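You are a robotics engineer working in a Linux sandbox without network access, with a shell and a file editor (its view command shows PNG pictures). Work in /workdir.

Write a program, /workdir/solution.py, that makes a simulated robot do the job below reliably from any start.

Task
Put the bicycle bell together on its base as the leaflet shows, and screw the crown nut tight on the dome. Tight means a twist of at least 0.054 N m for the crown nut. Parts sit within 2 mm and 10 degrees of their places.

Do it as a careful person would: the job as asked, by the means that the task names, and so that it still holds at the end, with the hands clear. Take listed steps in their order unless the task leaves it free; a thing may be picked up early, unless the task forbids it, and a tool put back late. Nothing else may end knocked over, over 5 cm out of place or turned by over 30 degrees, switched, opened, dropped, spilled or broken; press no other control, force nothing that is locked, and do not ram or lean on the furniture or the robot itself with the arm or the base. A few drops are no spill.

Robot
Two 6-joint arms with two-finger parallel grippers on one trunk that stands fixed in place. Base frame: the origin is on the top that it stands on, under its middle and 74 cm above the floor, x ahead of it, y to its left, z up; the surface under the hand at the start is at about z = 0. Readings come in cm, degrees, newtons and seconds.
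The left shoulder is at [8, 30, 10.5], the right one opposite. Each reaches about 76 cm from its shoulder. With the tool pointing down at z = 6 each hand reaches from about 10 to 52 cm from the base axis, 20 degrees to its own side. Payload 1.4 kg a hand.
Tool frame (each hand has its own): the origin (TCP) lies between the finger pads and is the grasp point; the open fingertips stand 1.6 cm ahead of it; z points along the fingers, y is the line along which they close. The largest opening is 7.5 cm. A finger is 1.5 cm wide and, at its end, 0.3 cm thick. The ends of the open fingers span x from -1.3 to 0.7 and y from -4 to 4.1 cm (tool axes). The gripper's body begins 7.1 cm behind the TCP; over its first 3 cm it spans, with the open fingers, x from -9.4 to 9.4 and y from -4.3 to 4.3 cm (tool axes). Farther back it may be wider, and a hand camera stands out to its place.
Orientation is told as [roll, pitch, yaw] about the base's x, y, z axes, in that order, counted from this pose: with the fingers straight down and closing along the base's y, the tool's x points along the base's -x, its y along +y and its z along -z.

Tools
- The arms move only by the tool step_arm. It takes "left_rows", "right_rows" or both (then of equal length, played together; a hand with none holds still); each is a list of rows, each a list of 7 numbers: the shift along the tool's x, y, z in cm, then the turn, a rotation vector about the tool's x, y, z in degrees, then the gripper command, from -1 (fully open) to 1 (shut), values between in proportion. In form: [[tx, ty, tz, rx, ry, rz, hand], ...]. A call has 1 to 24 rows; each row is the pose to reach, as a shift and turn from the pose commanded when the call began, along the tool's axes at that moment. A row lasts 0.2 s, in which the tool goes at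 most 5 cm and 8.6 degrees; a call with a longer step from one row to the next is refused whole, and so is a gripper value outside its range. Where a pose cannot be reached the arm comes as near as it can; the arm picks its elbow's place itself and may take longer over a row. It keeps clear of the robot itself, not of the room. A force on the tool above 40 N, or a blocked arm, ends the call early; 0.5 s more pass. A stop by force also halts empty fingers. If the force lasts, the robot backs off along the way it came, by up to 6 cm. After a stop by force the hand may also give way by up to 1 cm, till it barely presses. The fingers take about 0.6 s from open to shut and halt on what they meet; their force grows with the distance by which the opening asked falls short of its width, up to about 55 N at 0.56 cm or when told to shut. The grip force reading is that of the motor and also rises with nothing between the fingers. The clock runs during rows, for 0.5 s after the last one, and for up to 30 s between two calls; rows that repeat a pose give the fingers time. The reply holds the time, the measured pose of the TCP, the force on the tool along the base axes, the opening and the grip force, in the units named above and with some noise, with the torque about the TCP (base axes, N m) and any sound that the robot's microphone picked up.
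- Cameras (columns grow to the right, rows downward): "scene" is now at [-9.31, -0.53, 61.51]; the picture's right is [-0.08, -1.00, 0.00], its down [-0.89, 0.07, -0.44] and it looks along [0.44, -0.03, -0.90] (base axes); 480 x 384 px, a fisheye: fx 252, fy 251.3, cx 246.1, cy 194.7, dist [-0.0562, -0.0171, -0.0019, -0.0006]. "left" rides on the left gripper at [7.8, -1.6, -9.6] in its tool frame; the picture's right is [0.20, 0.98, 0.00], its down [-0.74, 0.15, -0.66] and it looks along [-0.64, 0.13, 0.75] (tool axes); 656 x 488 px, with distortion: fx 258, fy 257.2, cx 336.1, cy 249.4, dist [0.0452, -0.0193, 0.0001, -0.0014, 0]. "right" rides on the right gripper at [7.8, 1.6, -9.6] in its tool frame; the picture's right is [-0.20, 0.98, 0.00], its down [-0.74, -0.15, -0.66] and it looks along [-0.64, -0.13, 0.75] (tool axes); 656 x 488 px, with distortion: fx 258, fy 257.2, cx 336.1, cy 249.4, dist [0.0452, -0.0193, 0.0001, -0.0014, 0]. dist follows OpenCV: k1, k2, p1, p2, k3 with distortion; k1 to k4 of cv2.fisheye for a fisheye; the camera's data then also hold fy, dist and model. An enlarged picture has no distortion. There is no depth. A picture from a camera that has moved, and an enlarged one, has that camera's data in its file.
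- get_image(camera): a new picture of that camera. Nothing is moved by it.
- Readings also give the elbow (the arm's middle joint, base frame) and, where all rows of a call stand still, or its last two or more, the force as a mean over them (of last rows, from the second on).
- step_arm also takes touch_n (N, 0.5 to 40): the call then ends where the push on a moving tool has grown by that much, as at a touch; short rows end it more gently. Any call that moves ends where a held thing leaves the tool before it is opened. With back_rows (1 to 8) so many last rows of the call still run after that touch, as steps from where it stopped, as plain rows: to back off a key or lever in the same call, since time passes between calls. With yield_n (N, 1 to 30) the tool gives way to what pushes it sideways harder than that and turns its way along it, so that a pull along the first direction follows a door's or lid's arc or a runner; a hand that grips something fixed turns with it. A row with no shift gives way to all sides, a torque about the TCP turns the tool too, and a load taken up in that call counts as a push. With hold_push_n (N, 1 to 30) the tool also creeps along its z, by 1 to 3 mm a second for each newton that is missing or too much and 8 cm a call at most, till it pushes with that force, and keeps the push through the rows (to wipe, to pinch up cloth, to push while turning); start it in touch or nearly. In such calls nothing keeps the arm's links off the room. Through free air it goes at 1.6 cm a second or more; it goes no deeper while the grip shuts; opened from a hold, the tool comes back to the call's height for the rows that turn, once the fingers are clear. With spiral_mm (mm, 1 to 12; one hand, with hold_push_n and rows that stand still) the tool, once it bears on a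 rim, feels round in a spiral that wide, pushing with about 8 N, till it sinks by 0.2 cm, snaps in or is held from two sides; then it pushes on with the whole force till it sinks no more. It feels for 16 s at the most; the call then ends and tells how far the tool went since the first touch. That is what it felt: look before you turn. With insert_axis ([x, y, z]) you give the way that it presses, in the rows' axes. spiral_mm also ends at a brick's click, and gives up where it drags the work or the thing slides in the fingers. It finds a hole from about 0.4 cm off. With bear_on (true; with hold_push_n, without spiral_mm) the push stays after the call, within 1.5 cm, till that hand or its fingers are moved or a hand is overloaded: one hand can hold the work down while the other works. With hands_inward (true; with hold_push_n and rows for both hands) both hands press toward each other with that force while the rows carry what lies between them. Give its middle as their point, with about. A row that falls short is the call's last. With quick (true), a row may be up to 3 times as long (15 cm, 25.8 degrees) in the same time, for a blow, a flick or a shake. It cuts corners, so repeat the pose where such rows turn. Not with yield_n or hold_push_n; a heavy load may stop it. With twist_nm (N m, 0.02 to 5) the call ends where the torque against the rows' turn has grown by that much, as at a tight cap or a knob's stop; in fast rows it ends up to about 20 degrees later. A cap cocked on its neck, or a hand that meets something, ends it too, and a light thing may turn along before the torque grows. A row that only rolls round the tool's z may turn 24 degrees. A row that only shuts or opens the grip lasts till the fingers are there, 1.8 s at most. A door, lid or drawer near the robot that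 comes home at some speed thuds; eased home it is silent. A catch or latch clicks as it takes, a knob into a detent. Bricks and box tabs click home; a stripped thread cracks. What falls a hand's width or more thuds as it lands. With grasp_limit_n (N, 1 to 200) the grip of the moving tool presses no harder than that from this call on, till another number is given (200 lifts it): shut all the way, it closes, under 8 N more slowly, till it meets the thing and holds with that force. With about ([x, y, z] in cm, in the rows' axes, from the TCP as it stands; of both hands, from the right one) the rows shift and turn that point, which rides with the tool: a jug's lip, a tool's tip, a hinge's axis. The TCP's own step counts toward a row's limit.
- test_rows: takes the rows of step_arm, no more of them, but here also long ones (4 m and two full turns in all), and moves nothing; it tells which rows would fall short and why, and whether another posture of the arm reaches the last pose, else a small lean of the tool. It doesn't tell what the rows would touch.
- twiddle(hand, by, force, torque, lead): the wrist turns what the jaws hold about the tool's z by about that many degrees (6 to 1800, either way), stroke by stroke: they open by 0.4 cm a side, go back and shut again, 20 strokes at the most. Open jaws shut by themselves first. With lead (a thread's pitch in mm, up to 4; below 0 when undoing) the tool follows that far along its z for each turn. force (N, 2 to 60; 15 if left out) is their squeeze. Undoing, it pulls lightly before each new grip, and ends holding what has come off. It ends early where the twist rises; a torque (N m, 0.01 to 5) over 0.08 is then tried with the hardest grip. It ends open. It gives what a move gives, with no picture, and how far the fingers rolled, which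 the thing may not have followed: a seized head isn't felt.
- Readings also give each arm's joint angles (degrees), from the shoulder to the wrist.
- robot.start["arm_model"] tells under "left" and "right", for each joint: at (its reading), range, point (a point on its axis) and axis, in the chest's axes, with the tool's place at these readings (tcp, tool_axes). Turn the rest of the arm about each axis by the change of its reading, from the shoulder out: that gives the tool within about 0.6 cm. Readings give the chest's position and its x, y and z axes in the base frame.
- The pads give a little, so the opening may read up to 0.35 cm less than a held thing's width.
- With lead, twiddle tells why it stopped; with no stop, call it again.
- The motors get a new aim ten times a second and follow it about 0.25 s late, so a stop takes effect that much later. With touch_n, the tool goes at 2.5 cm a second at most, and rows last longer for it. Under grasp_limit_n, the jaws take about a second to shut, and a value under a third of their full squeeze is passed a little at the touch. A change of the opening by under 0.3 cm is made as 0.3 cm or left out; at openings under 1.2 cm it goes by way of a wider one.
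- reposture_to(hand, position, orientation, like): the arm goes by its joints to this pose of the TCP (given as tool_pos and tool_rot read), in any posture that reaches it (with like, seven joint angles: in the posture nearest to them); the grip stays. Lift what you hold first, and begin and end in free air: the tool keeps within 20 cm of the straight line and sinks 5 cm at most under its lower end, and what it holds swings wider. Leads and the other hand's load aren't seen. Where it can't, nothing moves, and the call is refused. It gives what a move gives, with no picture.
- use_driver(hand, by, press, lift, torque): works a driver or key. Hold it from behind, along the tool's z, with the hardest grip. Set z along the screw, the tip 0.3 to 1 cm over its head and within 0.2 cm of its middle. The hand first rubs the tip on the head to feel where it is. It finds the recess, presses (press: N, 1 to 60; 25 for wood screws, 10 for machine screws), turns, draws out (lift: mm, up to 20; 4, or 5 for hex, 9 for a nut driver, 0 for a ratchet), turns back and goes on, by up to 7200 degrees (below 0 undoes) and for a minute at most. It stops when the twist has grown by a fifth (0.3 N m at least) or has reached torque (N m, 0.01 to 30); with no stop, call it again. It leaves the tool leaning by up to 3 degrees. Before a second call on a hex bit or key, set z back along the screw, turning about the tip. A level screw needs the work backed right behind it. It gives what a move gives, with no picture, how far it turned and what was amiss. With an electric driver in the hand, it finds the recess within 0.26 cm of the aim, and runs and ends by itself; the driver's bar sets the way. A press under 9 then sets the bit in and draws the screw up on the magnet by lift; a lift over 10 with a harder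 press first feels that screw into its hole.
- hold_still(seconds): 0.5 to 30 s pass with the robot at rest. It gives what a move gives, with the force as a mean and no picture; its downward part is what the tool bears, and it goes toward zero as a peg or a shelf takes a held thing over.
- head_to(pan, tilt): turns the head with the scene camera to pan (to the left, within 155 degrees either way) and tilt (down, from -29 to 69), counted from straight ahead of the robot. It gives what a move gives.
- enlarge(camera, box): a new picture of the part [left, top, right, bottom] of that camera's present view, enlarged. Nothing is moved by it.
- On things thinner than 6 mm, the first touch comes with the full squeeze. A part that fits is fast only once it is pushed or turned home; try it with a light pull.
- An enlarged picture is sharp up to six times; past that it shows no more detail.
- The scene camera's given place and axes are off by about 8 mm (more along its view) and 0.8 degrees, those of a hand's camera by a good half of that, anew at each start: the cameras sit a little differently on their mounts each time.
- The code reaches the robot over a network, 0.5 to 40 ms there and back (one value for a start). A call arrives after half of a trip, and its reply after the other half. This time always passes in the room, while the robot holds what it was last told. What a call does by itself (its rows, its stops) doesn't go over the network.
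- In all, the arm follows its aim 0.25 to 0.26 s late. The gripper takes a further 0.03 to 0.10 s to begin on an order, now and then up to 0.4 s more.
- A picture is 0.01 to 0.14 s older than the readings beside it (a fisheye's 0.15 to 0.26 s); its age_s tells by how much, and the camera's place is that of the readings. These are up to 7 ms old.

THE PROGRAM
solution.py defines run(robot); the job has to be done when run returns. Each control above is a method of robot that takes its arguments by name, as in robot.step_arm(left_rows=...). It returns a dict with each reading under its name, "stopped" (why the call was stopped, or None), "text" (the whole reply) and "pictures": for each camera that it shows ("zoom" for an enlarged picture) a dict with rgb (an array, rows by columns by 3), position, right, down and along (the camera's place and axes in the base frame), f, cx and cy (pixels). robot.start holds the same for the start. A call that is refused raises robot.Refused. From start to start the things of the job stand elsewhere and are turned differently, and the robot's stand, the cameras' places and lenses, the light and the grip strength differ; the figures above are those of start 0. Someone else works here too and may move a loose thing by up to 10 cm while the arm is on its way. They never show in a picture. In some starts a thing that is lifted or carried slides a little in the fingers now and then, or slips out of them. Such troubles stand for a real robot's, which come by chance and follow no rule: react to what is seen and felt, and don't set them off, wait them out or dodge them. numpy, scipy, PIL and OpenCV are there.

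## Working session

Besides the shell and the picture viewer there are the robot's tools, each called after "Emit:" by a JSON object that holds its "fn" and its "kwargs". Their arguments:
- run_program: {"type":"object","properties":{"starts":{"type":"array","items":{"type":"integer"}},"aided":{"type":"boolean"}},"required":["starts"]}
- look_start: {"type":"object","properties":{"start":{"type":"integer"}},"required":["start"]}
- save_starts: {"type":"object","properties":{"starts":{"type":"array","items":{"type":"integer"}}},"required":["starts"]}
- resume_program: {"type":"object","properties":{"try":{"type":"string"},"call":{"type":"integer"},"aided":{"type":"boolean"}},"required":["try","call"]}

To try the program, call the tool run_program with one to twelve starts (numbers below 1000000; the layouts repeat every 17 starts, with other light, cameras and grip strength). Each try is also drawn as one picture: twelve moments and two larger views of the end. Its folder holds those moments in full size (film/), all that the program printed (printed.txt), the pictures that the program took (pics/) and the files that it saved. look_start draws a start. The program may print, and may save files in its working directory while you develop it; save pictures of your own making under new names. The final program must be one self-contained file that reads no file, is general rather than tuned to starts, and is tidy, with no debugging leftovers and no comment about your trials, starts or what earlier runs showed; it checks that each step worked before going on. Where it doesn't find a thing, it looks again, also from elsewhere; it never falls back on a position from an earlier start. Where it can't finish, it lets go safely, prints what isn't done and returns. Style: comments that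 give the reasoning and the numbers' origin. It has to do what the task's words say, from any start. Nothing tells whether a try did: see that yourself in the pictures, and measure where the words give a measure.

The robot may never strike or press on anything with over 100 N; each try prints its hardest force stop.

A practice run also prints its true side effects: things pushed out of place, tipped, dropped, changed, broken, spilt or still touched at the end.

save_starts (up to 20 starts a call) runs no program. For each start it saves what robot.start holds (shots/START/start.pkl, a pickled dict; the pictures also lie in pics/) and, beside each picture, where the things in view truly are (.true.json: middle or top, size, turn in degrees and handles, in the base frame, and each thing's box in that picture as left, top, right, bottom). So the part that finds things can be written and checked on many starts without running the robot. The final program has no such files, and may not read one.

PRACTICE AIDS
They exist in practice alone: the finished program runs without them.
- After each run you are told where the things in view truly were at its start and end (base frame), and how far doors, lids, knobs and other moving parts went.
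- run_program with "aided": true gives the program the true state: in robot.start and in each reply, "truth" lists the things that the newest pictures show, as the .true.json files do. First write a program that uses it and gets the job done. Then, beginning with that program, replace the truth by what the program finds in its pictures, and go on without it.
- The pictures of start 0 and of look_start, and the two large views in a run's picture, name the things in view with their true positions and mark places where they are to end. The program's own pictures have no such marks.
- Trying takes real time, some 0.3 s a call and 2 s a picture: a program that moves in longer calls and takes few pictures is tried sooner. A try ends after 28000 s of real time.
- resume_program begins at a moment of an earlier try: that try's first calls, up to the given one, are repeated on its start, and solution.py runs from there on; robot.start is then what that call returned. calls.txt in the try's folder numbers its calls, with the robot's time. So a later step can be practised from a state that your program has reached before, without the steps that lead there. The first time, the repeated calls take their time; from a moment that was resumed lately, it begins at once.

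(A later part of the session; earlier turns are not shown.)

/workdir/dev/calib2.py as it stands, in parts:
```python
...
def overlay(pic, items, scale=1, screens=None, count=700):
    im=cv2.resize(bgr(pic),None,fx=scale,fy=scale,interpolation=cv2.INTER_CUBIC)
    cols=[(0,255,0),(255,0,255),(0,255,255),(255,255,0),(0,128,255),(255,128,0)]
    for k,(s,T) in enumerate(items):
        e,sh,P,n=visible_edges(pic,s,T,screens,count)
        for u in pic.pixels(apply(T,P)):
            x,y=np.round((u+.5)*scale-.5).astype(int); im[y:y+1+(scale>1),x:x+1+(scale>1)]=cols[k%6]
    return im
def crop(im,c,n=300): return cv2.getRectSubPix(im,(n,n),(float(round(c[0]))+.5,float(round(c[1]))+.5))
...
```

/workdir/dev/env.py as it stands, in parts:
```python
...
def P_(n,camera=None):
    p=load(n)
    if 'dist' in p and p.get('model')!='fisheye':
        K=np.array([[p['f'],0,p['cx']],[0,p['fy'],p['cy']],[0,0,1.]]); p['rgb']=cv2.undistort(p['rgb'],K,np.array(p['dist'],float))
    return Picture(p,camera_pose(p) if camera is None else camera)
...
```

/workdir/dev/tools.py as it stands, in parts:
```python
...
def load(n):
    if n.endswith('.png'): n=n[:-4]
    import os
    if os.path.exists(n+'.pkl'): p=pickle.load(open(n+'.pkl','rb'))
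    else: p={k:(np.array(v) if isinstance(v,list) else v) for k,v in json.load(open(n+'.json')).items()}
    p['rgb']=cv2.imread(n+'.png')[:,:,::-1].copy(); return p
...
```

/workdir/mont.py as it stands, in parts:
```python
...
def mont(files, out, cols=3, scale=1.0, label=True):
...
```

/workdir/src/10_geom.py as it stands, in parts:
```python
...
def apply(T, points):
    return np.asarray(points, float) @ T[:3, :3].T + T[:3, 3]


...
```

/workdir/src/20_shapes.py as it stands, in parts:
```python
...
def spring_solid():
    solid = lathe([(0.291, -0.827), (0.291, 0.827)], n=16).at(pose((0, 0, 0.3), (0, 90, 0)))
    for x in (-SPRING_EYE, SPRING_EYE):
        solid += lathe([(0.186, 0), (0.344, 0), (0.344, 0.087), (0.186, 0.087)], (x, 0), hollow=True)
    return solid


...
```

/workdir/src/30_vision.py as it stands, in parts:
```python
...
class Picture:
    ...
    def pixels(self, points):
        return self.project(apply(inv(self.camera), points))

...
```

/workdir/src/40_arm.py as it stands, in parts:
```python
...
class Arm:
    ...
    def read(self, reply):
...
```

```bash
cd /workdir && cat src/55_plan.py src/60_job.py dev/x3.py dev/x4.py dev/build.sh dev/env.py
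```

```text
# ----------------------------------------------------------------------------------------------
# Choosing a hand, a grip and a way.
# ----------------------------------------------------------------------------------------------

TAKE_PLAY, RELEASE_PLAY = 0.7, 0.4  # how much wider than the part the fingers are before and after holding it


class Plan:
    """A way to move a part: the arm, its grip in the part's frame, and the part's poses before and after."""

    def __init__(self, arm, grip, width, start, goal, merit):
        self.arm, self.grip, self.width, self.start, self.goal, self.merit = arm, grip, width, start, goal, merit


def rate_grips(room, arm, part, T, usable, play, lift):
    """How good each usable grip is, in each spin of the part at pose T; -inf where it can't be had.

    The hand has to reach that pose and one `lift` above it.
    """
    merits = np.full((len(part.grips), len(part.spins)), -np.inf)
    tools = (T @ part.spins)[None] @ part.grips[:, None]
    grip, spin = np.nonzero(usable[:, None] & (-tools[..., 2, 2] > np.cos(np.radians(43))))
    if not len(grip):
        return merits
    tools, widths = tools[grip, spin], part.widths[grip]
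    angles = arm.angles_for(tools)
    leeway = np.minimum(arm.chain.leeway(angles), arm.chain.leeway(arm.angles_for(shifted(tools, UP * lift))))
    good = (leeway > 2.0) & (room.headroom(tools, widths + play) > 0.03)
    if not good.any():
        return merits
    grip, spin, tools, widths, angles, leeway = (a[good] for a in (grip, spin, tools, widths, angles, leeway))
    # The fingertips may come close to what lies below them, but should keep off what lies beside them.
    low, beside, above = (room.gaps(shifted(tools, UP * h), widths, widths + play, part.name) for h in (0, 0.25, 1.2))
    beside = np.minimum(beside, above)
    lean = np.degrees(np.arccos(np.clip(-tools[:, 2, 2], -1, 1)))
    merit = 4.0 * np.minimum(beside, 0.25) + 0.04 * np.minimum(leeway, 12) - 0.015 * lean
    merits[grip, spin] = np.where((low > 0.02) & (beside > 0.04) & (room.arm_gaps(arm, angles) > 0), merit, -np.inf)
    return merits


def plan_move(room, arms, part, start, goal, lift, usable=None):
    """The best way to take the part from one pose to another with one grip, or None."""
    plans = []
    for arm in arms:
        taking = rate_grips(room, arm, part, start, np.ones(len(part.grips), bool) if usable is None else usable,
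                            TAKE_PLAY, 1.5)
        putting = rate_grips(room, arm, part, goal, taking.max(1) > -np.inf, RELEASE_PLAY, lift)
        merits = taking.max(1) + putting.max(1) - part.flaws
        k = merits.argmax()
        if merits[k] > -np.inf:
            plans.append(Plan(arm, part.grips[k], part.widths[k], start @ part.spins[taking[k].argmax()],
                              goal @ part.spins[putting[k].argmax()], merits[k]))
    return max(plans, key=lambda plan: plan.merit, default=None)


def within_reach(arm, T):
    """Joint angles for the pose, leaning the fingers outward about their tips as far as the wrist's limit asks."""
    tip = apply(T, TIP * UP)
    axis = unit(np.cross(tip - arm.chain.points[0], UP))
    angles = arm.angles_for([pose(tip, axis * lean) @ pose(-tip) @ T for lean in np.arange(0, 40, 1.5)])
    good = arm.chain.leeway(angles) > 1.0
    if not good.any():
        raise Trouble(f"the {arm.side} hand can't reach {np.round(tip, 1)}")
    return angles[good.argmax()]


def raised(arm, angles, height):
    """The posture with the shoulder turned up until the TCP is at that height; that never hits the wrist's limit."""
    options = angles - np.outer(np.arange(0, 60, 1.0), np.eye(6)[1])
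    high = arm.poses_at(options)[:, 2, 3] >= height
    return options[high.argmax() if high.any() else -1]


def find_way(room, arm, goal, load=None):
    """Corners, in joint angles, of a free way to the goal posture: straight, or over the things between."""
    here, ways = arm.angles, [[goal]]
    for height in (7, 10, 13, 16, 19, 23):
        ends = [within_reach(arm, shifted(T, UP * np.clip(height - T[2, 3], 0, 7))) for T in arm.poses_at([here, goal])]
        ways.append([ends[0], raised(arm, ends[0], height), raised(arm, ends[1], height), ends[1], goal])
        for way in ways[-2:] if height == 7 else ways[-1:]:
            if room.path_gap(arm, [here] + way, load) > 0:
                return way
    raise Trouble(f"the {arm.side} hand has no free way")


# ----------------------------------------------------------------------------------------------
# The job.
# ----------------------------------------------------------------------------------------------

def note(*words):
    pass


class Job:
    def __init__(self, robot):
        self.robot, self.room, self.parts = robot, Room(), kit()
        self.arms = [Arm(robot, side) for side in ("left", "right")]
        self.bell = None
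        self.places, self.fitted = {}, []  # each part's last known pose; the parts that are in

    def other(self, arm):
        return self.arms[1 - self.arms.index(arm)]

    def set_bell(self, T):
        self.bell = self.room.board = T
        dots, pegs = BASE.dots(0.12), BOARD.dots(0.25)
        self.room.clouds["base"] = apply(T, np.r_[dots[dots[:, 2] > -0.3], thinned(dots, 0.4)])
        self.room.clouds["pegs"] = apply(T, pegs[pegs[:, 2] > BOARD_TOP + 0.1])

    def set_place(self, part, T):
        self.places[part] = T
        self.room.clouds[part.name] = apply(T, part.dots)

    def screens(self, near=None, without=None):
        """What may hide a thing from a camera: the fingers, and the parts near it."""
        solid = fingers(self.arms[0].width).at(self.arms[0].tool) + fingers(self.arms[1].width).at(self.arms[1].tool)
        for part, T in self.places.items():
            if part is not without and norm(T[:3, 3] - near) < 8:
                solid += part.solid.at(T)
        return solid

    def travel(self, arm, goal, load=None):
        if not arm.follow(find_way(self.room, arm, goal, load)):
            raise Trouble(f"the {arm.side} hand was stopped on its way")

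    def park(self, arm):
        if np.abs(arm.angles - arm.chain.rest).max() > 2:
            self.travel(arm, arm.chain.rest)

    def find_fingers(self, arm):
        """Learns where the camera sits on the hand, from the fingers in its picture."""
        arm.open_to(4.9)
        tool = arm.tool
        picture = arm.look(apply(tool, 0.6 * UP), 3.6)
        sight = unit(tool[:3, 3] - picture.camera[:3, 3])
        fit = search([picture], fingers(arm.width), [shifted(tool, sight * d) for d in (-1.2, -0.6, 0, 0.6, 1.2)],
                     1.5, (0.5, 0.5, 0.5, 0.4, 0.15, 0.4), on_ground=False)[0]
        note("fingers", arm.side, fit, tool)
        if fit.support < 0.55:
            return False
        arm.mount = inv(fit.T) @ picture.camera
        return True

    def sight(self, arm, height=0.5, span=3.6, unsure=False):
        """A picture of the base whose camera is placed by the base in it; the arm learns from it."""
        picture = arm.look(apply(self.bell, height * UP), span)
        if picture is None:
            raise Trouble(f"the base is out of the {arm.side} camera's view")
        screens, fit = self.screens(self.bell[:3, 3]), Fit(self.bell)
        if not unsure:
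            fit = search([picture], BASE, [self.bell], 0.5, (0.3, 0.3, 0.3, 0.5, 0.5, 0.5), screens, tries=1)[0]
        if fit.support < 0.6:
            guesses = [self.bell @ level(0, 0, z, yaw) for yaw in (0, -5, 5) for z in (0, -1, 1)]
            fit = search([picture], BASE, guesses, 4.0, (2, 2, 2, 6, 6, 6), screens)[0]
            fit = refine([picture], BASE, fit.T, (2, 2, 2, 6, 6, 6), screens, reaches=(5, 3))
        note("base", arm.side, fit, self.bell, [picture], BASE, screens)
        if fit.support < 0.5:
            raise Trouble("the base isn't where it was")
        arm.learn(self.bell, fit)
        picture.camera = self.bell @ inv(fit.T) @ picture.camera
        return picture

    def calibrate(self, arm):
        """Looks at the base from several sides, which shows what the arm's readings get wrong."""
        side = np.sign(arm.chain.points[0, 1])
        for x, y, z, yaw, pitch in ((-4, 12, 17, -45, -20), (-9, 4, 16, 0, -15), (0, 10, 16, -90, -15), (-4, 5, 14, -30, -5)):
            T = hand_pose(self.bell[:3, 3] * (1, 1, 0) + (x, side * y, z), side * yaw, pitch)
            self.travel(arm, within_reach(arm, T))
            self.sight(arm, -1.0, 7.0, unsure=True)

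    def stand_by(self, arm):
        """Brings a hand to where its camera sees the cup from the side, clear of the other hand."""
        side = np.sign(arm.chain.points[0, 1])
        T = hand_pose(self.bell[:3, 3] * (1, 1, 0) + (-1, side * 22, 15), -side * 90, -15)
        if norm(arm.tool[:3, 3] - T[:3, 3]) > 3:
            arm.opening = 7.5
            self.travel(arm, within_reach(arm, T))

    def seat_of(self, part):
        """Where the part belongs, given how those before it lie."""
        lever, spring, gear, link, rotor, ring, other_ring, dome, nut = self.parts
        if part is spring:
            hook = apply(inv(self.bell) @ self.places[lever], np.r_[LEVER_HOOK, 0])[:2]
            return self.bell @ level(*(hook + SPRING_PIN) / 2, 0.255, bearing(SPRING_PIN - hook))
        if part in (ring, other_ring):
            along = self.bell @ level(0, 0, ROTOR_DECK, yaw_of(inv(self.bell) @ self.places[rotor]))
            return along @ level(RING_PIN if part is ring else -RING_PIN, 0, 0)
        return self.bell @ {lever: level(*LEVER_PIN, 0), gear: level(*GEAR_PIN, 0),
                            link: level(*(LEVER_PIN + GEAR_PIN) / 2, 0.6, bearing(GEAR_PIN - LEVER_PIN)),
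                            rotor: level(0, 0, 0, 90), dome: level(0, 0, 0.29), nut: level(0, 0, 2.43)}[part]

    def examine(self, arm, part, T, radius, doubt, yaws=(0,)):
        """Fits a part that lies near pose T in a new picture of that hand's camera."""
        middle = apply(T, part.solid.middle())
        picture = arm.look(middle, 0.6 * part.solid.size() + radius)
        if picture is None:
            return Fit(T)
        screens = self.screens(middle, part)
        fit = search([picture], part.solid, [T @ level(0, 0, 0, yaw) for yaw in yaws], radius, doubt, screens)[0]
        note("part", part.name, fit, T, [picture], part.solid, screens)
        return fit

    def take(self, part, plan):
        arm, T = plan.arm, plan.start
        self.park(self.other(arm))
        arm.opening = min(7.5, plan.width + 2.5)
        self.travel(arm, within_reach(arm, shifted(T @ plan.grip, 3 * UP)))
        fit = self.examine(arm, part, T, 1.5, (1, 1, 0.15, 1, 1, 5), (0, -4, 4, -8, 8))
        if fit.support < 0.5:
            raise Trouble(f"the {part.name} isn't where it was seen")
        T = fit.T
        for height in (1.0, 0.0):
            tool = shifted(T @ plan.grip, height * UP)
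            arm.move(tool, opening=min(7.5, plan.width + TAKE_PLAY + height))
            arm.settle(tool, TIP * UP, 0.04 + 0.1 * height)
            fit = self.examine(arm, part, T, 0.25, (0.2, 0.2, 0.07, 0.7, 0.7, 2))
            if fit.support > 0.45:
                T = fit.T
        arm.settle(T @ plan.grip, TIP * UP, 0.04)
        held = inv(arm.tool) @ T
        arm.grasp(20)
        note("grasped", arm.width, plan.width, offset(inv(plan.grip), held))
        arm.nudge(1.5 * UP, pace=0.5)
        if abs(arm.width - plan.width) > 0.4:
            raise Trouble(f"the {part.name} isn't in the hand")
        return held

    def watch(self, arm, part, T, doubt, radius=0.3):
        """Fits a part at the base in the pictures of both hands' cameras."""
        self.set_place(part, T)
        height = np.clip(apply(inv(self.bell) @ T, part.solid.middle())[2], 0.5, 1.8)
        span = 3.6 + (2.0 if part.name in ("bell dome", "crown nut") else 0)
        pictures = [self.sight(hand, height, span) for hand in (arm, self.other(arm))]
        screens = self.screens(T[:3, 3], part) + BASE.at(self.bell)
        fit = search(pictures, part.solid, [T], radius, doubt, screens, tries=3, on_ground=False)[0]
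        note("watch", part.name, fit, T, pictures, part.solid, screens)
        return fit
import pickle,time
np.set_printoptions(precision=2,suppress=True,linewidth=200)
LOGF=open('log.txt','w'); NN=[0]
def log(*a): print(*a,file=LOGF,flush=True)
def bgr(pic,gamma=.7): return np.clip((pic.rgb/255)**gamma*255,0,255).astype(np.uint8)[:,:,::-1].copy()
def note(*w):
    if len(w)>2 and isinstance(w[2],Fit):
        f=w[2]; NN[0]+=1; log(f'#{NN[0]}',w[0],w[1],f'sup {f.support:.2f} n {f.count}',offset(w[3],f.T))
        if len(w)>4 and (w[0]!='base' or f.support<.6):
            for k,pic in enumerate(w[4]):
                im=bgr(pic); P=visible_edges(pic,w[5],f.T,w[6],250)[2]
                for u in np.round(pic.pixels(apply(f.T,P))).astype(int): im[u[1],u[0]]=(0,255,0)
                cv2.imwrite(f'n{NN[0]:03d}_{k}.jpg',im,[1,93])
            pickle.dump(([(p.camera,p.f,p.centre,p.rgb.astype(np.uint8)) for p in w[4]] if 0 else [(p.camera,p.f,p.centre) for p in w[4]],w[1],f.T,w[3]),open(f'n{NN[0]:03d}.pkl','wb'))
    else: log(*w)
def truth(robot,name): return ([t for t in robot.start['truth'] if t['name']==name]+[None])[0]
def rpy_of(T): return Rotation.from_matrix(T[:3,:3]@FINGERS_DOWN).as_euler('xyz',degrees=True).round(0)
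def insert(J,part,plan,held):
    arm=plan.arm; seat=shifted(plan.goal,-part.drop*UP); J.set_place(part,arm.tool@held); hole=part.holes.mean(0)
    top=3.7-(seat[2,3]-J.bell[2,3])
    J.travel(arm,within_reach(arm,shifted(seat,top*UP)@inv(held)),(part,held)); J.stand_by(J.other(arm))
    def look(doubt=(.15,.15,.1,3,3,3)):
        nonlocal held
        f=J.watch(arm,part,arm.tool@held,doubt); new=inv(arm.tool)@f.T
        log('   at',offset(seat,f.T),'in hand',offset(held,new),'lag',(arm.reading[:3,3]-arm.aim[:3,3]),'F',arm.force,'w',arm.width)
        if f.support>.4: held=new
        return offset(seat,f.T)
    look()
    for k in range(4):
        T=shifted(seat,(part.rise+.12)*UP)@inv(held)
        if k==0: arm.move(T)
        arm.settle(T,apply(held,hole),.025); e=look()
        if norm(e[:2])<.035 and norm(e[3:])<1.2: break
    for h in sorted(set([max(part.drop,part.rise-.25),*np.arange(part.drop,part.rise-.5,.5)]))[::-1]:
        here=arm.tool@held; arm.nudge(apply(shifted(seat,h*UP),hole)-apply(here,hole)); log('  down to',h); e=look()
        if e[2]>h+.12:
            for r in (.06,.12):
                arm.play([shifted(arm.aim,(r*np.cos(a),r*np.sin(a),-.1)) for a in np.arange(9)*np.pi/4]+[arm.aim]*2); log('  wiggle',r); e=look()
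                if e[2]<h+.12: break
            else: break
    if 'nut' in part.name:
        for k in range(4):
            r=J.robot.twiddle(hand=arm.side,by=720,force=15,torque=.07,lead=.7); log(r['text']); arm.read(r); arm.aim=arm.reading; look()
            if r['stopped']: break
    arm.open_to(plan.width+RELEASE_PLAY); T=arm.tool@held
    arm.follow([within_reach(arm,shifted(arm.tool,(top-part.drop)*UP))],pace=1)
    f=J.watch(arm,part,seat,(.1,.1,.2,3,3,8)); log('FINAL',part.name,offset(seat,f.T)); J.set_place(part,f.T)
def run(robot):
    J=Job(robot); b=truth(robot,'bell base')['centre']; W=level(b[0],b[1],7.2); J.set_bell(W)
    def tp(n,z):
        x=truth(robot,n); return None if x is None else level(x['centre'][0],x['centre'][1],x['centre'][2]-z,x['yaw'])
    starts=[W@level(6.9,13.5,-5.5),tp('lever spring',.3),W@level(-1,13.5,-5.7),W@level(-1,8.5,-5.5),tp('rotor arm',.95),W@level(-6.2,-8.5,-5.5),W@level(-6.2,-13.5,-5.5),tp('bell dome',1.07),tp('crown nut',.5)]
    for p,s in zip(J.parts,starts):
        if s is not None: J.set_place(p,s)
    for a in J.arms: J.find_fingers(a)
    for a in J.arms: J.calibrate(a); J.park(a)
    for p in J.parts:
        if p not in J.places: continue
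        G=shifted(J.seat_of(p),p.drop*UP); use=None if 'nut' not in p.name else p.grips[:,2,2]<-.999
        pl=plan_move(J.room,J.arms,p,J.places[p],G,p.rise-p.drop+.3,use)
        if pl is None: log('NO PLAN',p.name); J.places.pop(p) if 'rotor' not in p.name else 0; continue
        log('PLAN',p.name,pl.arm.side,round(pl.merit,2),rpy_of(pl.start@pl.grip),rpy_of(pl.goal@pl.grip),apply(pl.grip,(0.06,0,TIP)))
        held=J.take(p,pl); insert(J,p,pl,held)
#!/bin/bash
# dev/build.sh extra... : solution.py = src + extras
cd /workdir; cat src/*.py > solution.py; for f in "$@"; do echo >> solution.py; cat dev/$f.py >> solution.py; done; python3 -m py_compile solution.py && wc -l solution.py
import sys,glob,pickle,json,time,os; sys.path.insert(0,'/workdir')
from mont import mont
for f in sorted(glob.glob('/workdir/src/*.py')): exec(compile(open(f).read(),f,'exec'))
exec(open('/workdir/dev/tools.py').read()); exec(open('/workdir/dev/calib2.py').read())
np.set_printoptions(precision=3,suppress=True,linewidth=170)
def P_(n,camera=None):
    p=load(n)
    if 'dist' in p and p.get('model')!='fisheye':
        K=np.array([[p['f'],0,p['cx']],[0,p['fy'],p['cy']],[0,0,1.]]); p['rgb']=cv2.undistort(p['rgb'],K,np.array(p['dist'],float))
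    return Picture(p,camera_pose(p) if camera is None else camera)
class Fake:
    def __init__(s,st): s.start=pickle.load(open(f'/workdir/shots/{st}/start.pkl','rb'))
```

View /workdir/start0/pics/000_scene.png

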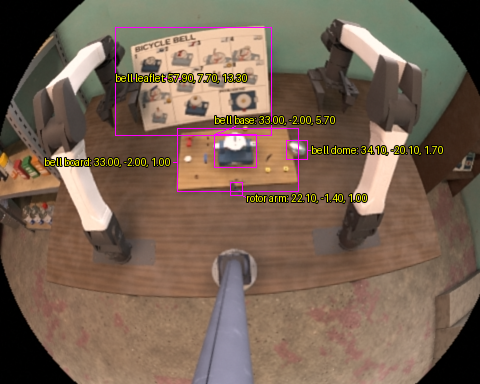

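```bash
cd /workdir && ls runs runs/011_start12 | head -120 && sed -n '/PLAN lever spring/,$p' runs/011_start12/log.txt | cut -c1-220
```

```text
runs:
002_start0
003_start0
004_start0
005_start0
006_start0
006_start4
007_start0
007_start1
007_start11
007_start3
007_start4
007_start9
008_start0
009_start0
010_start0
010_start4
010_start9
011_start12
011_start2
012_start12

runs/011_start12:
calls.txt
film
film.png
log.txt
n011.pkl
n011_0.jpg
n012.pkl
n012_0.jpg
n013.pkl
n013_0.jpg
n016.pkl
n016_0.jpg
n016_1.jpg
n019.pkl
n019_0.jpg
n019_1.jpg
n022.pkl
n022_0.jpg
n022_1.jpg
n025.pkl
n025_0.jpg
n025_1.jpg
n028.pkl
n028_0.jpg
n028_1.jpg
n031.pkl
n031_0.jpg
n031_1.jpg
n034.pkl
n034_0.jpg
n034_1.jpg
n037.pkl
n037_0.jpg
n037_1.jpg
n038.pkl
n038_0.jpg
n039.pkl
n039_0.jpg
n040.pkl
n040_0.jpg
n043.pkl
n043_0.jpg
n043_1.jpg
n046.pkl
n046_0.jpg
n046_1.jpg
n049.pkl
n049_0.jpg
n049_1.jpg
n052.pkl
n052_0.jpg
n052_1.jpg
n055.pkl
n055_0.jpg
n055_1.jpg
n058.pkl
n058_0.jpg
n058_1.jpg
n061.pkl
n061_0.jpg
n061_1.jpg
n064.pkl
n064_0.jpg
n064_1.jpg
n067.pkl
n067_0.jpg
n067_1.jpg
n068.pkl
n068_0.jpg
n069.pkl
n069_0.jpg
n070.pkl
n070_0.jpg
pics
printed.txt
solution.py
PLAN lever spring right 1.49 [-6. -5. 27.] [-6. -5.  9.] [ 0.01 -0.01  0.18]
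#38 part lever spring sup 0.83 n 328 [-0.27  0.29  0.04 -0.11  0.97 -0.21]
#39 part lever spring sup 0.78 n 325 [-0.08 -0.04  0.02  0.71 -0.02 -0.12]
#40 part lever spring sup 0.71 n 316 [-0.06  0.   -0.03 -0.14  1.83  0.02]
grasped 0.51 0.58 [-0.1   0.01  0.05 -0.01  0.21 -0.03]
#41 base right sup 0.82 n 217 [-0.05  0.02  0.22 -0.1   0.43 -0.01]
#42 base left sup 0.88 n 198 [-0.09 -0.04 -0.01  0.2   0.16 -0.09]
#43 watch lever spring sup 0.62 n 450 [-0.06 -0.01 -0.1  -3.05  0.61 -0.33]
   at [-0.17 -0.01  3.28 -2.17 -0.44 -0.06] in hand [-0.07  0.02  0.12 -3.09  1.   -0.33] lag [-0.11 -0.02 -0.06] F [2.  2.1 1. ] w 0.51
#44 base right sup 0.80 n 179 [-0.2  -0.04 -0.01 -0.03  0.49  0.01]
#45 base left sup 0.88 n 176 [ 0.03  0.   -0.    0.05 -0.01  0.01]
#46 watch lever spring sup 0.64 n 435 [ 0.13  0.01  0.09 -2.58  1.66 -0.41]
   at [ 0.12  0.02  0.74 -2.38  1.55 -0.51] in hand [-0.06 -0.    0.08 -2.55  2.06 -0.4 ] lag [-0.2  -0.14  0.2 ] F [1.9 2.  4.4] w 0.51
#47 base right sup 0.83 n 181 [-0.13 -0.04 -0.02 -0.02  0.28 -0.03]
#48 base left sup 0.88 n 175 [ 0.03  0.01 -0.    0.03  0.06  0.09]
#49 watch lever spring sup 0.61 n 429 [ 0.12  0.03  0.1  -0.38  1.4   0.38]
   at [ 0.11  0.04  0.72 -0.57  1.19  0.21] in hand [-0.01  0.01  0.08 -0.37  1.64  0.35] lag [-0.1  -0.04  0.28] F [0.8 0.9 7.1] w 0.51
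#50 base right sup 0.82 n 175 [-0.13 -0.01 -0.04 -0.15  0.21  0.09]
#51 base left sup 0.86 n 173 [ 0.02  0.01 -0.   -0.01  0.06  0.06]
#52 watch lever spring sup 0.61 n 428 [ 0.11 -0.02  0.07 -1.26  1.75 -0.2 ]
   at [ 0.09  0.04  0.73 -1.23  1.89 -0.32] in hand [-0.02 -0.01  0.03 -1.37  1.95 -0.12] lag [-0.06  0.21  0.55] F [-1.1 -0.4  7.4] w 0.51
#53 base right sup 0.82 n 174 [-0.1  -0.07 -0.04 -0.18  0.27 -0.  ]
#54 base left sup 0.87 n 175 [ 0.02  0.   -0.02  0.02  0.07  0.07]
#55 watch lever spring sup 0.63 n 420 [0.06 0.06 0.12 1.25 1.13 0.09]
   at [0.06 0.1  0.76 1.12 1.29 0.2 ] in hand [-0.04  0.01  0.08  1.13  1.37  0.09] lag [0.09 0.38 0.78] F [ 0.6  0.2 13.7] w 0.51
  down to 0.245
#56 base right sup 0.84 n 170 [-0.07 -0.03 -0.12 -0.11  0.32 -0.02]
#57 base left sup 0.87 n 172 [ 0.01 -0.01 -0.02 -0.02  0.05  0.05]
#58 watch lever spring sup 0.63 n 420 [0.06 0.02 0.13 0.61 1.81 0.18]
   at [0.06 0.13 0.73 2.27 2.58 0.43] in hand [-0.01 -0.    0.01  0.56  2.07  0.17] lag [0.12 0.5  1.14] F [-0.2  1.9 21.9] w 0.51
  wiggle 0.06
#59 base right sup 0.83 n 177 [ 0.03 -0.03  0.01 -0.02 -0.02 -0.03]
#60 base left sup 0.85 n 169 [ 0.01 -0.01 -0.02 -0.01  0.04  0.04]
#61 watch lever spring sup 0.64 n 419 [-0.05  0.02  0.01 -2.37  1.76 -0.36]
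   at [ 0.04  0.14  0.71 -0.12  4.26  0.26] in hand [-0.02 -0.01  0.03 -2.38  1.75 -0.37] lag [0.15 0.5  1.11] F [-1.8 -0.4 19.5] w 0.51
  wiggle 0.12
#62 base right sup 0.84 n 178 [ 0.03 -0.06  0.05  0.02  0.04 -0.13]
#63 base left sup 0.87 n 167 [ 0.02 -0.01 -0.01 -0.01  0.04  0.04]
#64 watch lever spring sup 0.62 n 413 [-0.06  0.06  0.01 -0.29  0.24  0.06]
   at [ 0.01  0.16  0.73 -0.41  4.62  0.33] in hand [-0.04 -0.    0.05 -0.28  0.25 -0.01] lag [0.19 0.47 1.12] F [-1.7 -1.  17. ] w 0.51
#65 base right sup 0.81 n 215 [ 0.01  0.08  0.22  0.23  0.25 -0.08]
#66 base left sup 0.92 n 215 [ 0.01  0.    0.   -0.01  0.02  0.03]
#67 watch lever spring sup 0.43 n 465 [ 0.    0.15 -0.09 10.48 -0.08  0.44]
FINAL lever spring [ 0.    0.15 -0.09 10.48 -0.08  0.44]
PLAN double gear right 2.71 [  0.   5. -55.] [ -0.   5. -69.] [-0.02  0.    0.25]
#68 part double gear sup 0.88 n 306 [-0.58 -0.42  0.93  0.07  0.73  7.22]
#69 part double gear sup 0.87 n 297 [-0.05 -0.06 -0.03 -0.01  0.11  0.08]
#70 part double gear sup 0.85 n 294 [ 0.06 -0.02 -0.03  0.07  0.2  -0.16]
grasped 0.0 1.8 [ 0.01  0.11  0.15  0.03  0.18 -0.04]
```

```bash
cd /workdir && ls pics | head -100; cat dev/tools.py; cat mont.py; cat dev/calib2.py; cat dev/t2.py
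```

```text
m.png
m2.png
import numpy as np, cv2, pickle, json
def load(n):
    if n.endswith('.png'): n=n[:-4]
    import os
    if os.path.exists(n+'.pkl'): p=pickle.load(open(n+'.pkl','rb'))
    else: p={k:(np.array(v) if isinstance(v,list) else v) for k,v in json.load(open(n+'.json')).items()}
    p['rgb']=cv2.imread(n+'.png')[:,:,::-1].copy(); return p
def ray(p,uv):
    K=np.array([[p['f'],0,p['cx']],[0,p.get('fy',p['f']),p['cy']],[0,0,1.]]); uv=np.array(uv,float).reshape(-1,1,2)
    if p.get('model')=='fisheye': x=cv2.fisheye.undistortPoints(uv,K,np.array(p['dist'],float))[:,0]
    else: x=cv2.undistortPoints(uv,K,np.array(p.get('dist',np.zeros(5)),float))[:,0]
    d=x[:,:1]*p['right']+x[:,1:]*p['down']+p['along']; return d/np.linalg.norm(d,axis=1)[:,None]
def onz(p,uv,z):
    d=ray(p,uv); return p['position']+d*((z-p['position'][2])/d[:,2:])
def tri(obs):
    A=np.zeros((3,3));b=np.zeros(3)
    for p,uv in obs:
        d=ray(p,uv)[0];M=np.eye(3)-np.outer(d,d);A+=M;b+=M@p['position']
    return np.linalg.solve(A,b)
import sys, cv2, numpy as np
def mont(files, out, cols=3, scale=1.0, label=True):
    ims=[cv2.imread(f) if isinstance(f,str) else f for f in files]
    if scale!=1: ims=[cv2.resize(i,None,fx=scale,fy=scale,interpolation=cv2.INTER_AREA if scale<1 else cv2.INTER_CUBIC) for i in ims]
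    h=max(i.shape[0] for i in ims); w=max(i.shape[1] for i in ims)
    rows=(len(ims)+cols-1)//cols
    M=np.zeros((rows*h,cols*w,3),np.uint8)
    for k,i in enumerate(ims):
        r,c=divmod(k,cols); M[r*h:r*h+i.shape[0],c*w:c*w+i.shape[1]]=i
        if label and isinstance(files[k],str): cv2.putText(M,'/'.join(files[k].split('/')[-2:])[-40:],(c*w+3,r*h+12),0,0.4,(0,255,255),1)
    cv2.imwrite(out,M)
if __name__=='__main__':
    mont(sys.argv[4:],sys.argv[1],int(sys.argv[2]),float(sys.argv[3]))
def bgr(pic,gamma=.7): return np.clip((pic.rgb/255)**gamma*255,0,255).astype(np.uint8)[:,:,::-1].copy()
def overlay(pic, items, scale=1, screens=None, count=700):
    im=cv2.resize(bgr(pic),None,fx=scale,fy=scale,interpolation=cv2.INTER_CUBIC)
    cols=[(0,255,0),(255,0,255),(0,255,255),(255,255,0),(0,128,255),(255,128,0)]
    for k,(s,T) in enumerate(items):
        e,sh,P,n=visible_edges(pic,s,T,screens,count)
        for u in pic.pixels(apply(T,P)):
            x,y=np.round((u+.5)*scale-.5).astype(int); im[y:y+1+(scale>1),x:x+1+(scale>1)]=cols[k%6]
    return im
def crop(im,c,n=300): return cv2.getRectSubPix(im,(n,n),(float(round(c[0]))+.5,float(round(c[1]))+.5))
def joint(make,par,free,views,poses,doubt,reaches=(10,6,4,3),pdoubt=0.1,count=600):
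    # views: (pic, group, screens); poses in the world
    par=dict(par); par0=dict(par); T0=[p.copy() for p in poses]; nf=len(free)
    for reach in reaches:
        data=[]; pl=dict(par); S=make(par); dS=[]
        for k in free:
            for h in (1e-4,-1e-4,1e-6,1e-8):
                q=dict(par); q[k]+=h; s2=make(q)
                if s2.ends.shape==S.ends.shape: break
            dS.append((s2.ends-S.ends)/h)
        for pic,gi,scr in views:
            T=poses[gi]; e,sh,P,n=visible_edges(pic,S,T,scr,count)
            if len(P)<10: data.append(None); continue
            px=pic.pixels(apply(T,P)); d,w=edge_candidates(pic,px,n,reach,1.0 if reach<6 else 1.5); sh=sh[:,None]
            data.append((P,np.stack([x[e,0]*(1-sh)+x[e,1]*sh for x in dS],2),n,px,d,w))
        for width in np.geomspace(reach*.6,max(reach*.25,1),5):
            N=nf+6*len(poses); H=np.zeros((N,N)); g=np.zeros(N); sup=[]
            for i,k in enumerate(free):
                pd=pdoubt*(30 if k.startswith('a_') else 1); H[i,i]+=pd**-2; g[i]+=(par0[k]-par[k])*pd**-2
            for gi in range(len(poses)):
                idx=nf+6*gi+np.arange(6); st=np.array(doubt,float)**-2.; H[idx,idx]+=st; g[idx]+=st*offset(poses[gi],T0[gi])
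            dp=np.array([par[k]-pl[k] for k in free])
            for (pic,gi,scr),D in zip(views,data):
                if D is None: sup.append(0); continue
                idx=np.r_[np.arange(nf),nf+6*gi+np.arange(6)].astype(int)
                P,dP,n,px,d,w=D; T=poses[gi]; P=P+dP@dp
                moved=((pic.pixels(apply(T,P))-px)*n).sum(1); gap,m=match(d,w,moved,width)
                J=pixel_rates(pic,T,P,n); J=np.c_[np.einsum('ij,ijk->ik',J[:,:3],dP),J]
                H[np.ix_(idx,idx)]+=(J.T*m)@J; g[idx]+=(J.T*m)@gap; sup.append(match(d,np.sqrt(w),moved,2.)[1].mean())
            x=np.linalg.solve(H,g)
            for i,k in enumerate(free): par[k]+=x[i]
            for gi in range(len(poses)): s=x[nf+6*gi:nf+6*gi+6]; poses[gi]=poses[gi]@pose(s[:3],s[3:])
    sd=np.sqrt(np.diag(inv(H)))
    print(', '.join(f'{k}={par[k]:.3f}({sd[i]:.3f})' for i,k in enumerate(free))); print('support',np.round(sup,2))
    return par
exec(open('/workdir/dev/env.py').read())
t=time.time(); parts=kit(); print('kit',time.time()-t,[len(p.dots) for p in parts],[len(p.grips) for p in parts])
def rpy_of(T): return Rotation.from_matrix(T[:3,:3]@FINGERS_DOWN).as_euler('xyz',degrees=True).round(0)
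for st in map(int,sys.argv[1:]):
    rb=Fake(st); arms=[Arm(rb,s) for s in('left','right')]; tr={}
    for c in('scene','left','right'):
        for x in json.load(open(f'shots/{st}/pics/000_{c}.true.json'))['things']: tr[x['name']]=x
    b=tr['bell base']['centre']; W=level(b[0],b[1],7.2); room=Room(); room.board=W
    d=BASE.dots(.12); room.clouds['base']=apply(W,np.r_[d[d[:,2]>-.3],thinned(d,.5)]); room.clouds['board']=apply(W,BOARD.dots(.3)); room.clouds['board']=room.clouds['board'][room.clouds['board'][:,2]>1]
    def tp(n,z): 
        x=tr.get(n); return None if x is None else level(x['centre'][0],x['centre'][1],x['centre'][2]-z,x['yaw'])
    starts=[W@level(6.9,13.5,-5.5),tp('lever spring',.3),W@level(-1,13.5,-5.7),W@level(-1,8.5,-5.5),tp('rotor arm',.95),W@level(-6.2,-8.5,-5.5),W@level(-6.2,-13.5,-5.5),tp('bell dome',1.07),tp('crown nut',.5)]
    goals=[level(-1.3,0,0),level(.05,1.2,.255,9.1),level(.3,-1.38,0),level(-.5,-.69,.6,-40.8),level(0,0,0,90),level(0,1.6,1.3),level(0,-1.6,1.3),level(0,0,.29),level(0,0,2.43)]
    print('start',st,b)
    for p,s,g in zip(parts,starts,goals):
        if s is not None:
            t=time.time(); G=W@shifted(g,UP*p.drop); use=None if 'nut' not in p.name else p.grips[:,2,2]<-.999
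            pl=plan_move(room,arms,p,s,G,p.rise-p.drop+.3,use)
            if pl is None: print('  ',p.name,'NONE',s[:3,3])
            else: print('  ',p.name,pl.arm.side,round(pl.merit,2),'pick',rpy_of(pl.start@pl.grip),'place',rpy_of(pl.goal@pl.grip),'tip',apply(pl.grip,(0.06,0,TIP)).round(2),pl.width,round(time.time()-t,1),'s')
        room.clouds[p.name]=apply(W@g,p.dots)
```

```bash
cd /workdir && python3 mont.py pics/m.png 2 1.0 runs/011_start12/n046_0.jpg runs/011_start12/n046_1.jpg runs/011_start12/n058_0.jpg runs/011_start12/n058_1.jpg runs/011_start12/n067_0.jpg runs/011_start12/n067_1.jpg
```

```text
(no output)
```

View /workdir/pics/m.png

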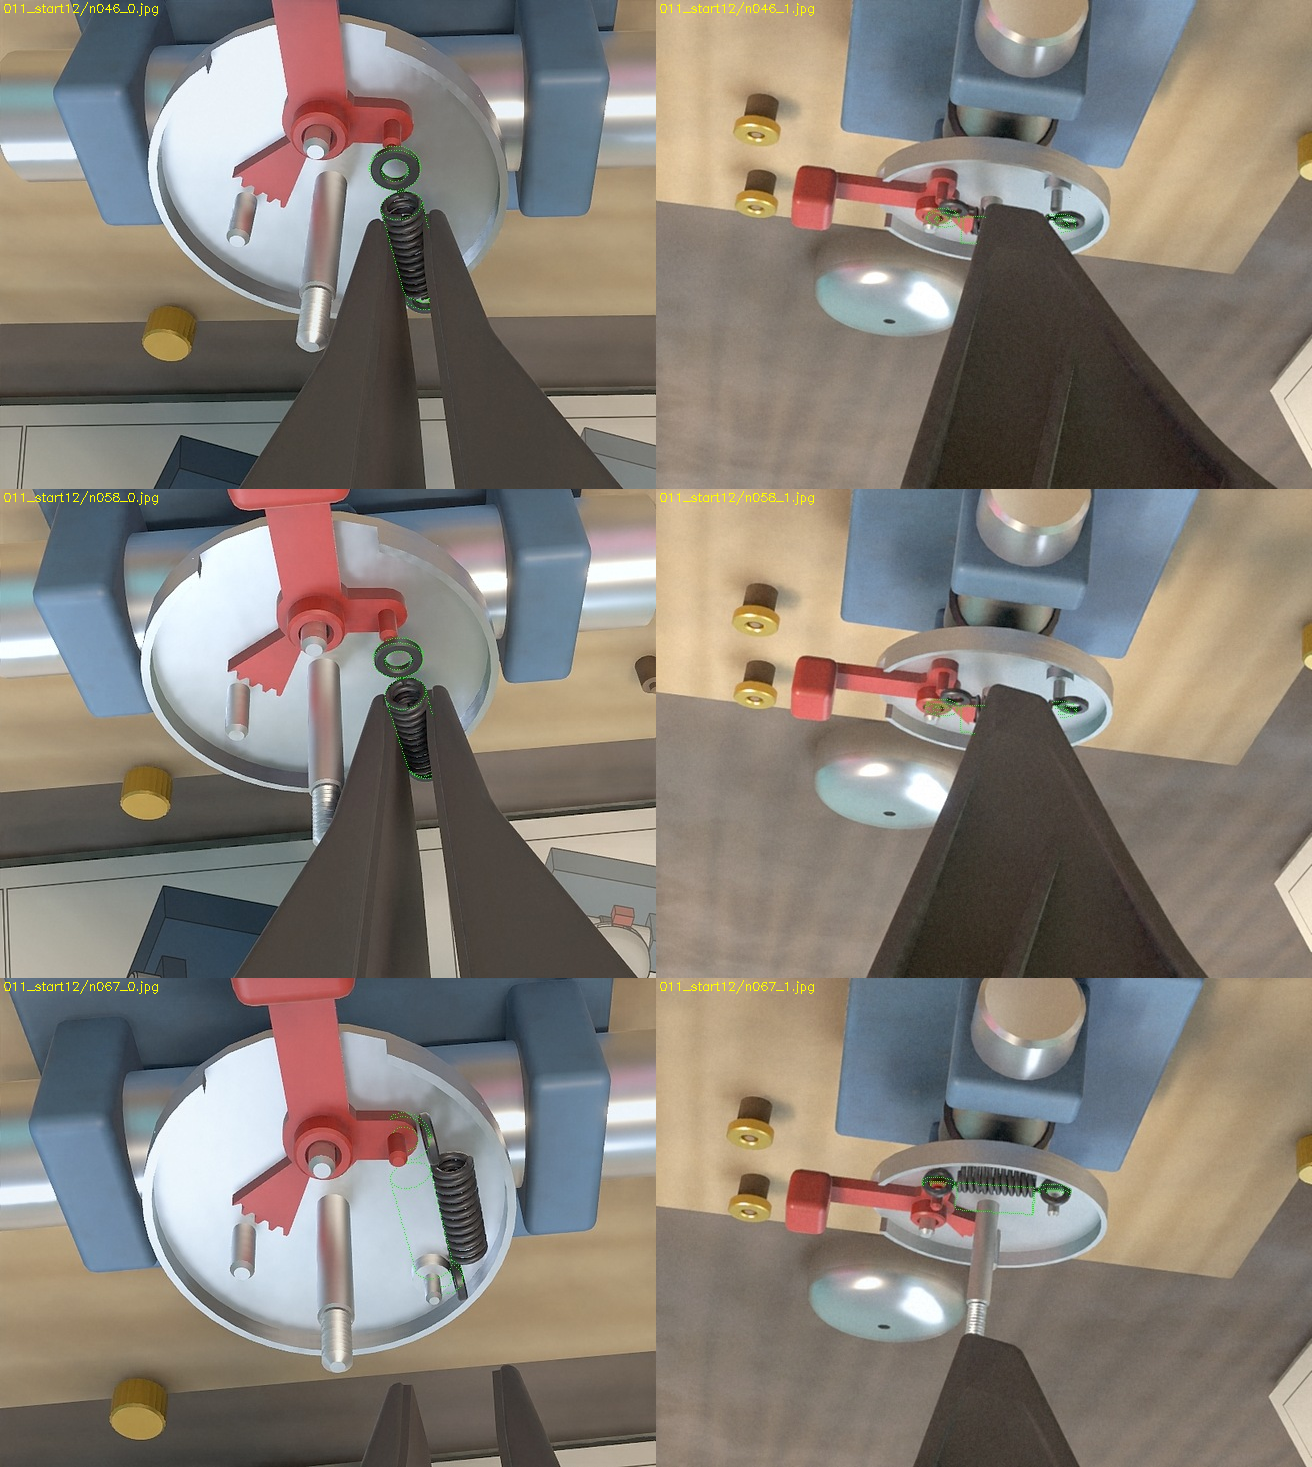

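```bash
cd /workdir && cat >> dev/env.py <<'EOF'
_small={}
def noted(run,n):
    """pictures of note n of a run, with the cameras as the program had them"""
    cams,name,T,T0=pickle.load(open(f'{run}/n{n:03d}.pkl','rb'))[:4]
    if run not in _small:
        fs=sorted(glob.glob(run+'/pics/*_zoom.png')); _small[run]=(fs,np.array([cv2.resize((cv2.imread(f)/255.)**.7,(40,30),interpolation=cv2.INTER_AREA).ravel() if cv2.imread(f) is not None else 0 for f in fs]))
    fs,S=_small[run]; out=[]
    for k,c in enumerate(cams):
        im=cv2.resize(cv2.imread(f'{run}/n{n:03d}_{k}.jpg')/255.,(40,30),interpolation=cv2.INTER_AREA).ravel()
        out.append(P_(fs[np.abs(S-im).sum(1).argmin()],c[0]))
    return out,T,T0
EOF
cat > dev/s1.py <<'EOF'
exec(open('/workdir/dev/env.py').read())
R='runs/011_start12'; ims=[]
for n in (43,46,67):
    pics,T,T0=noted(R,n)
    for p in pics:
        c=p.pixels(apply(T,(0,0,.3))); sc=3 if p is pics[0] else 4.4
        im=overlay(p,[(spring_solid(),T)],sc,count=300); ims.append(crop(im,(c+.5)*sc,640))
mont(ims,'pics/m.png',2)
EOF
python3 dev/s1.py
```

```text
(no output)
```

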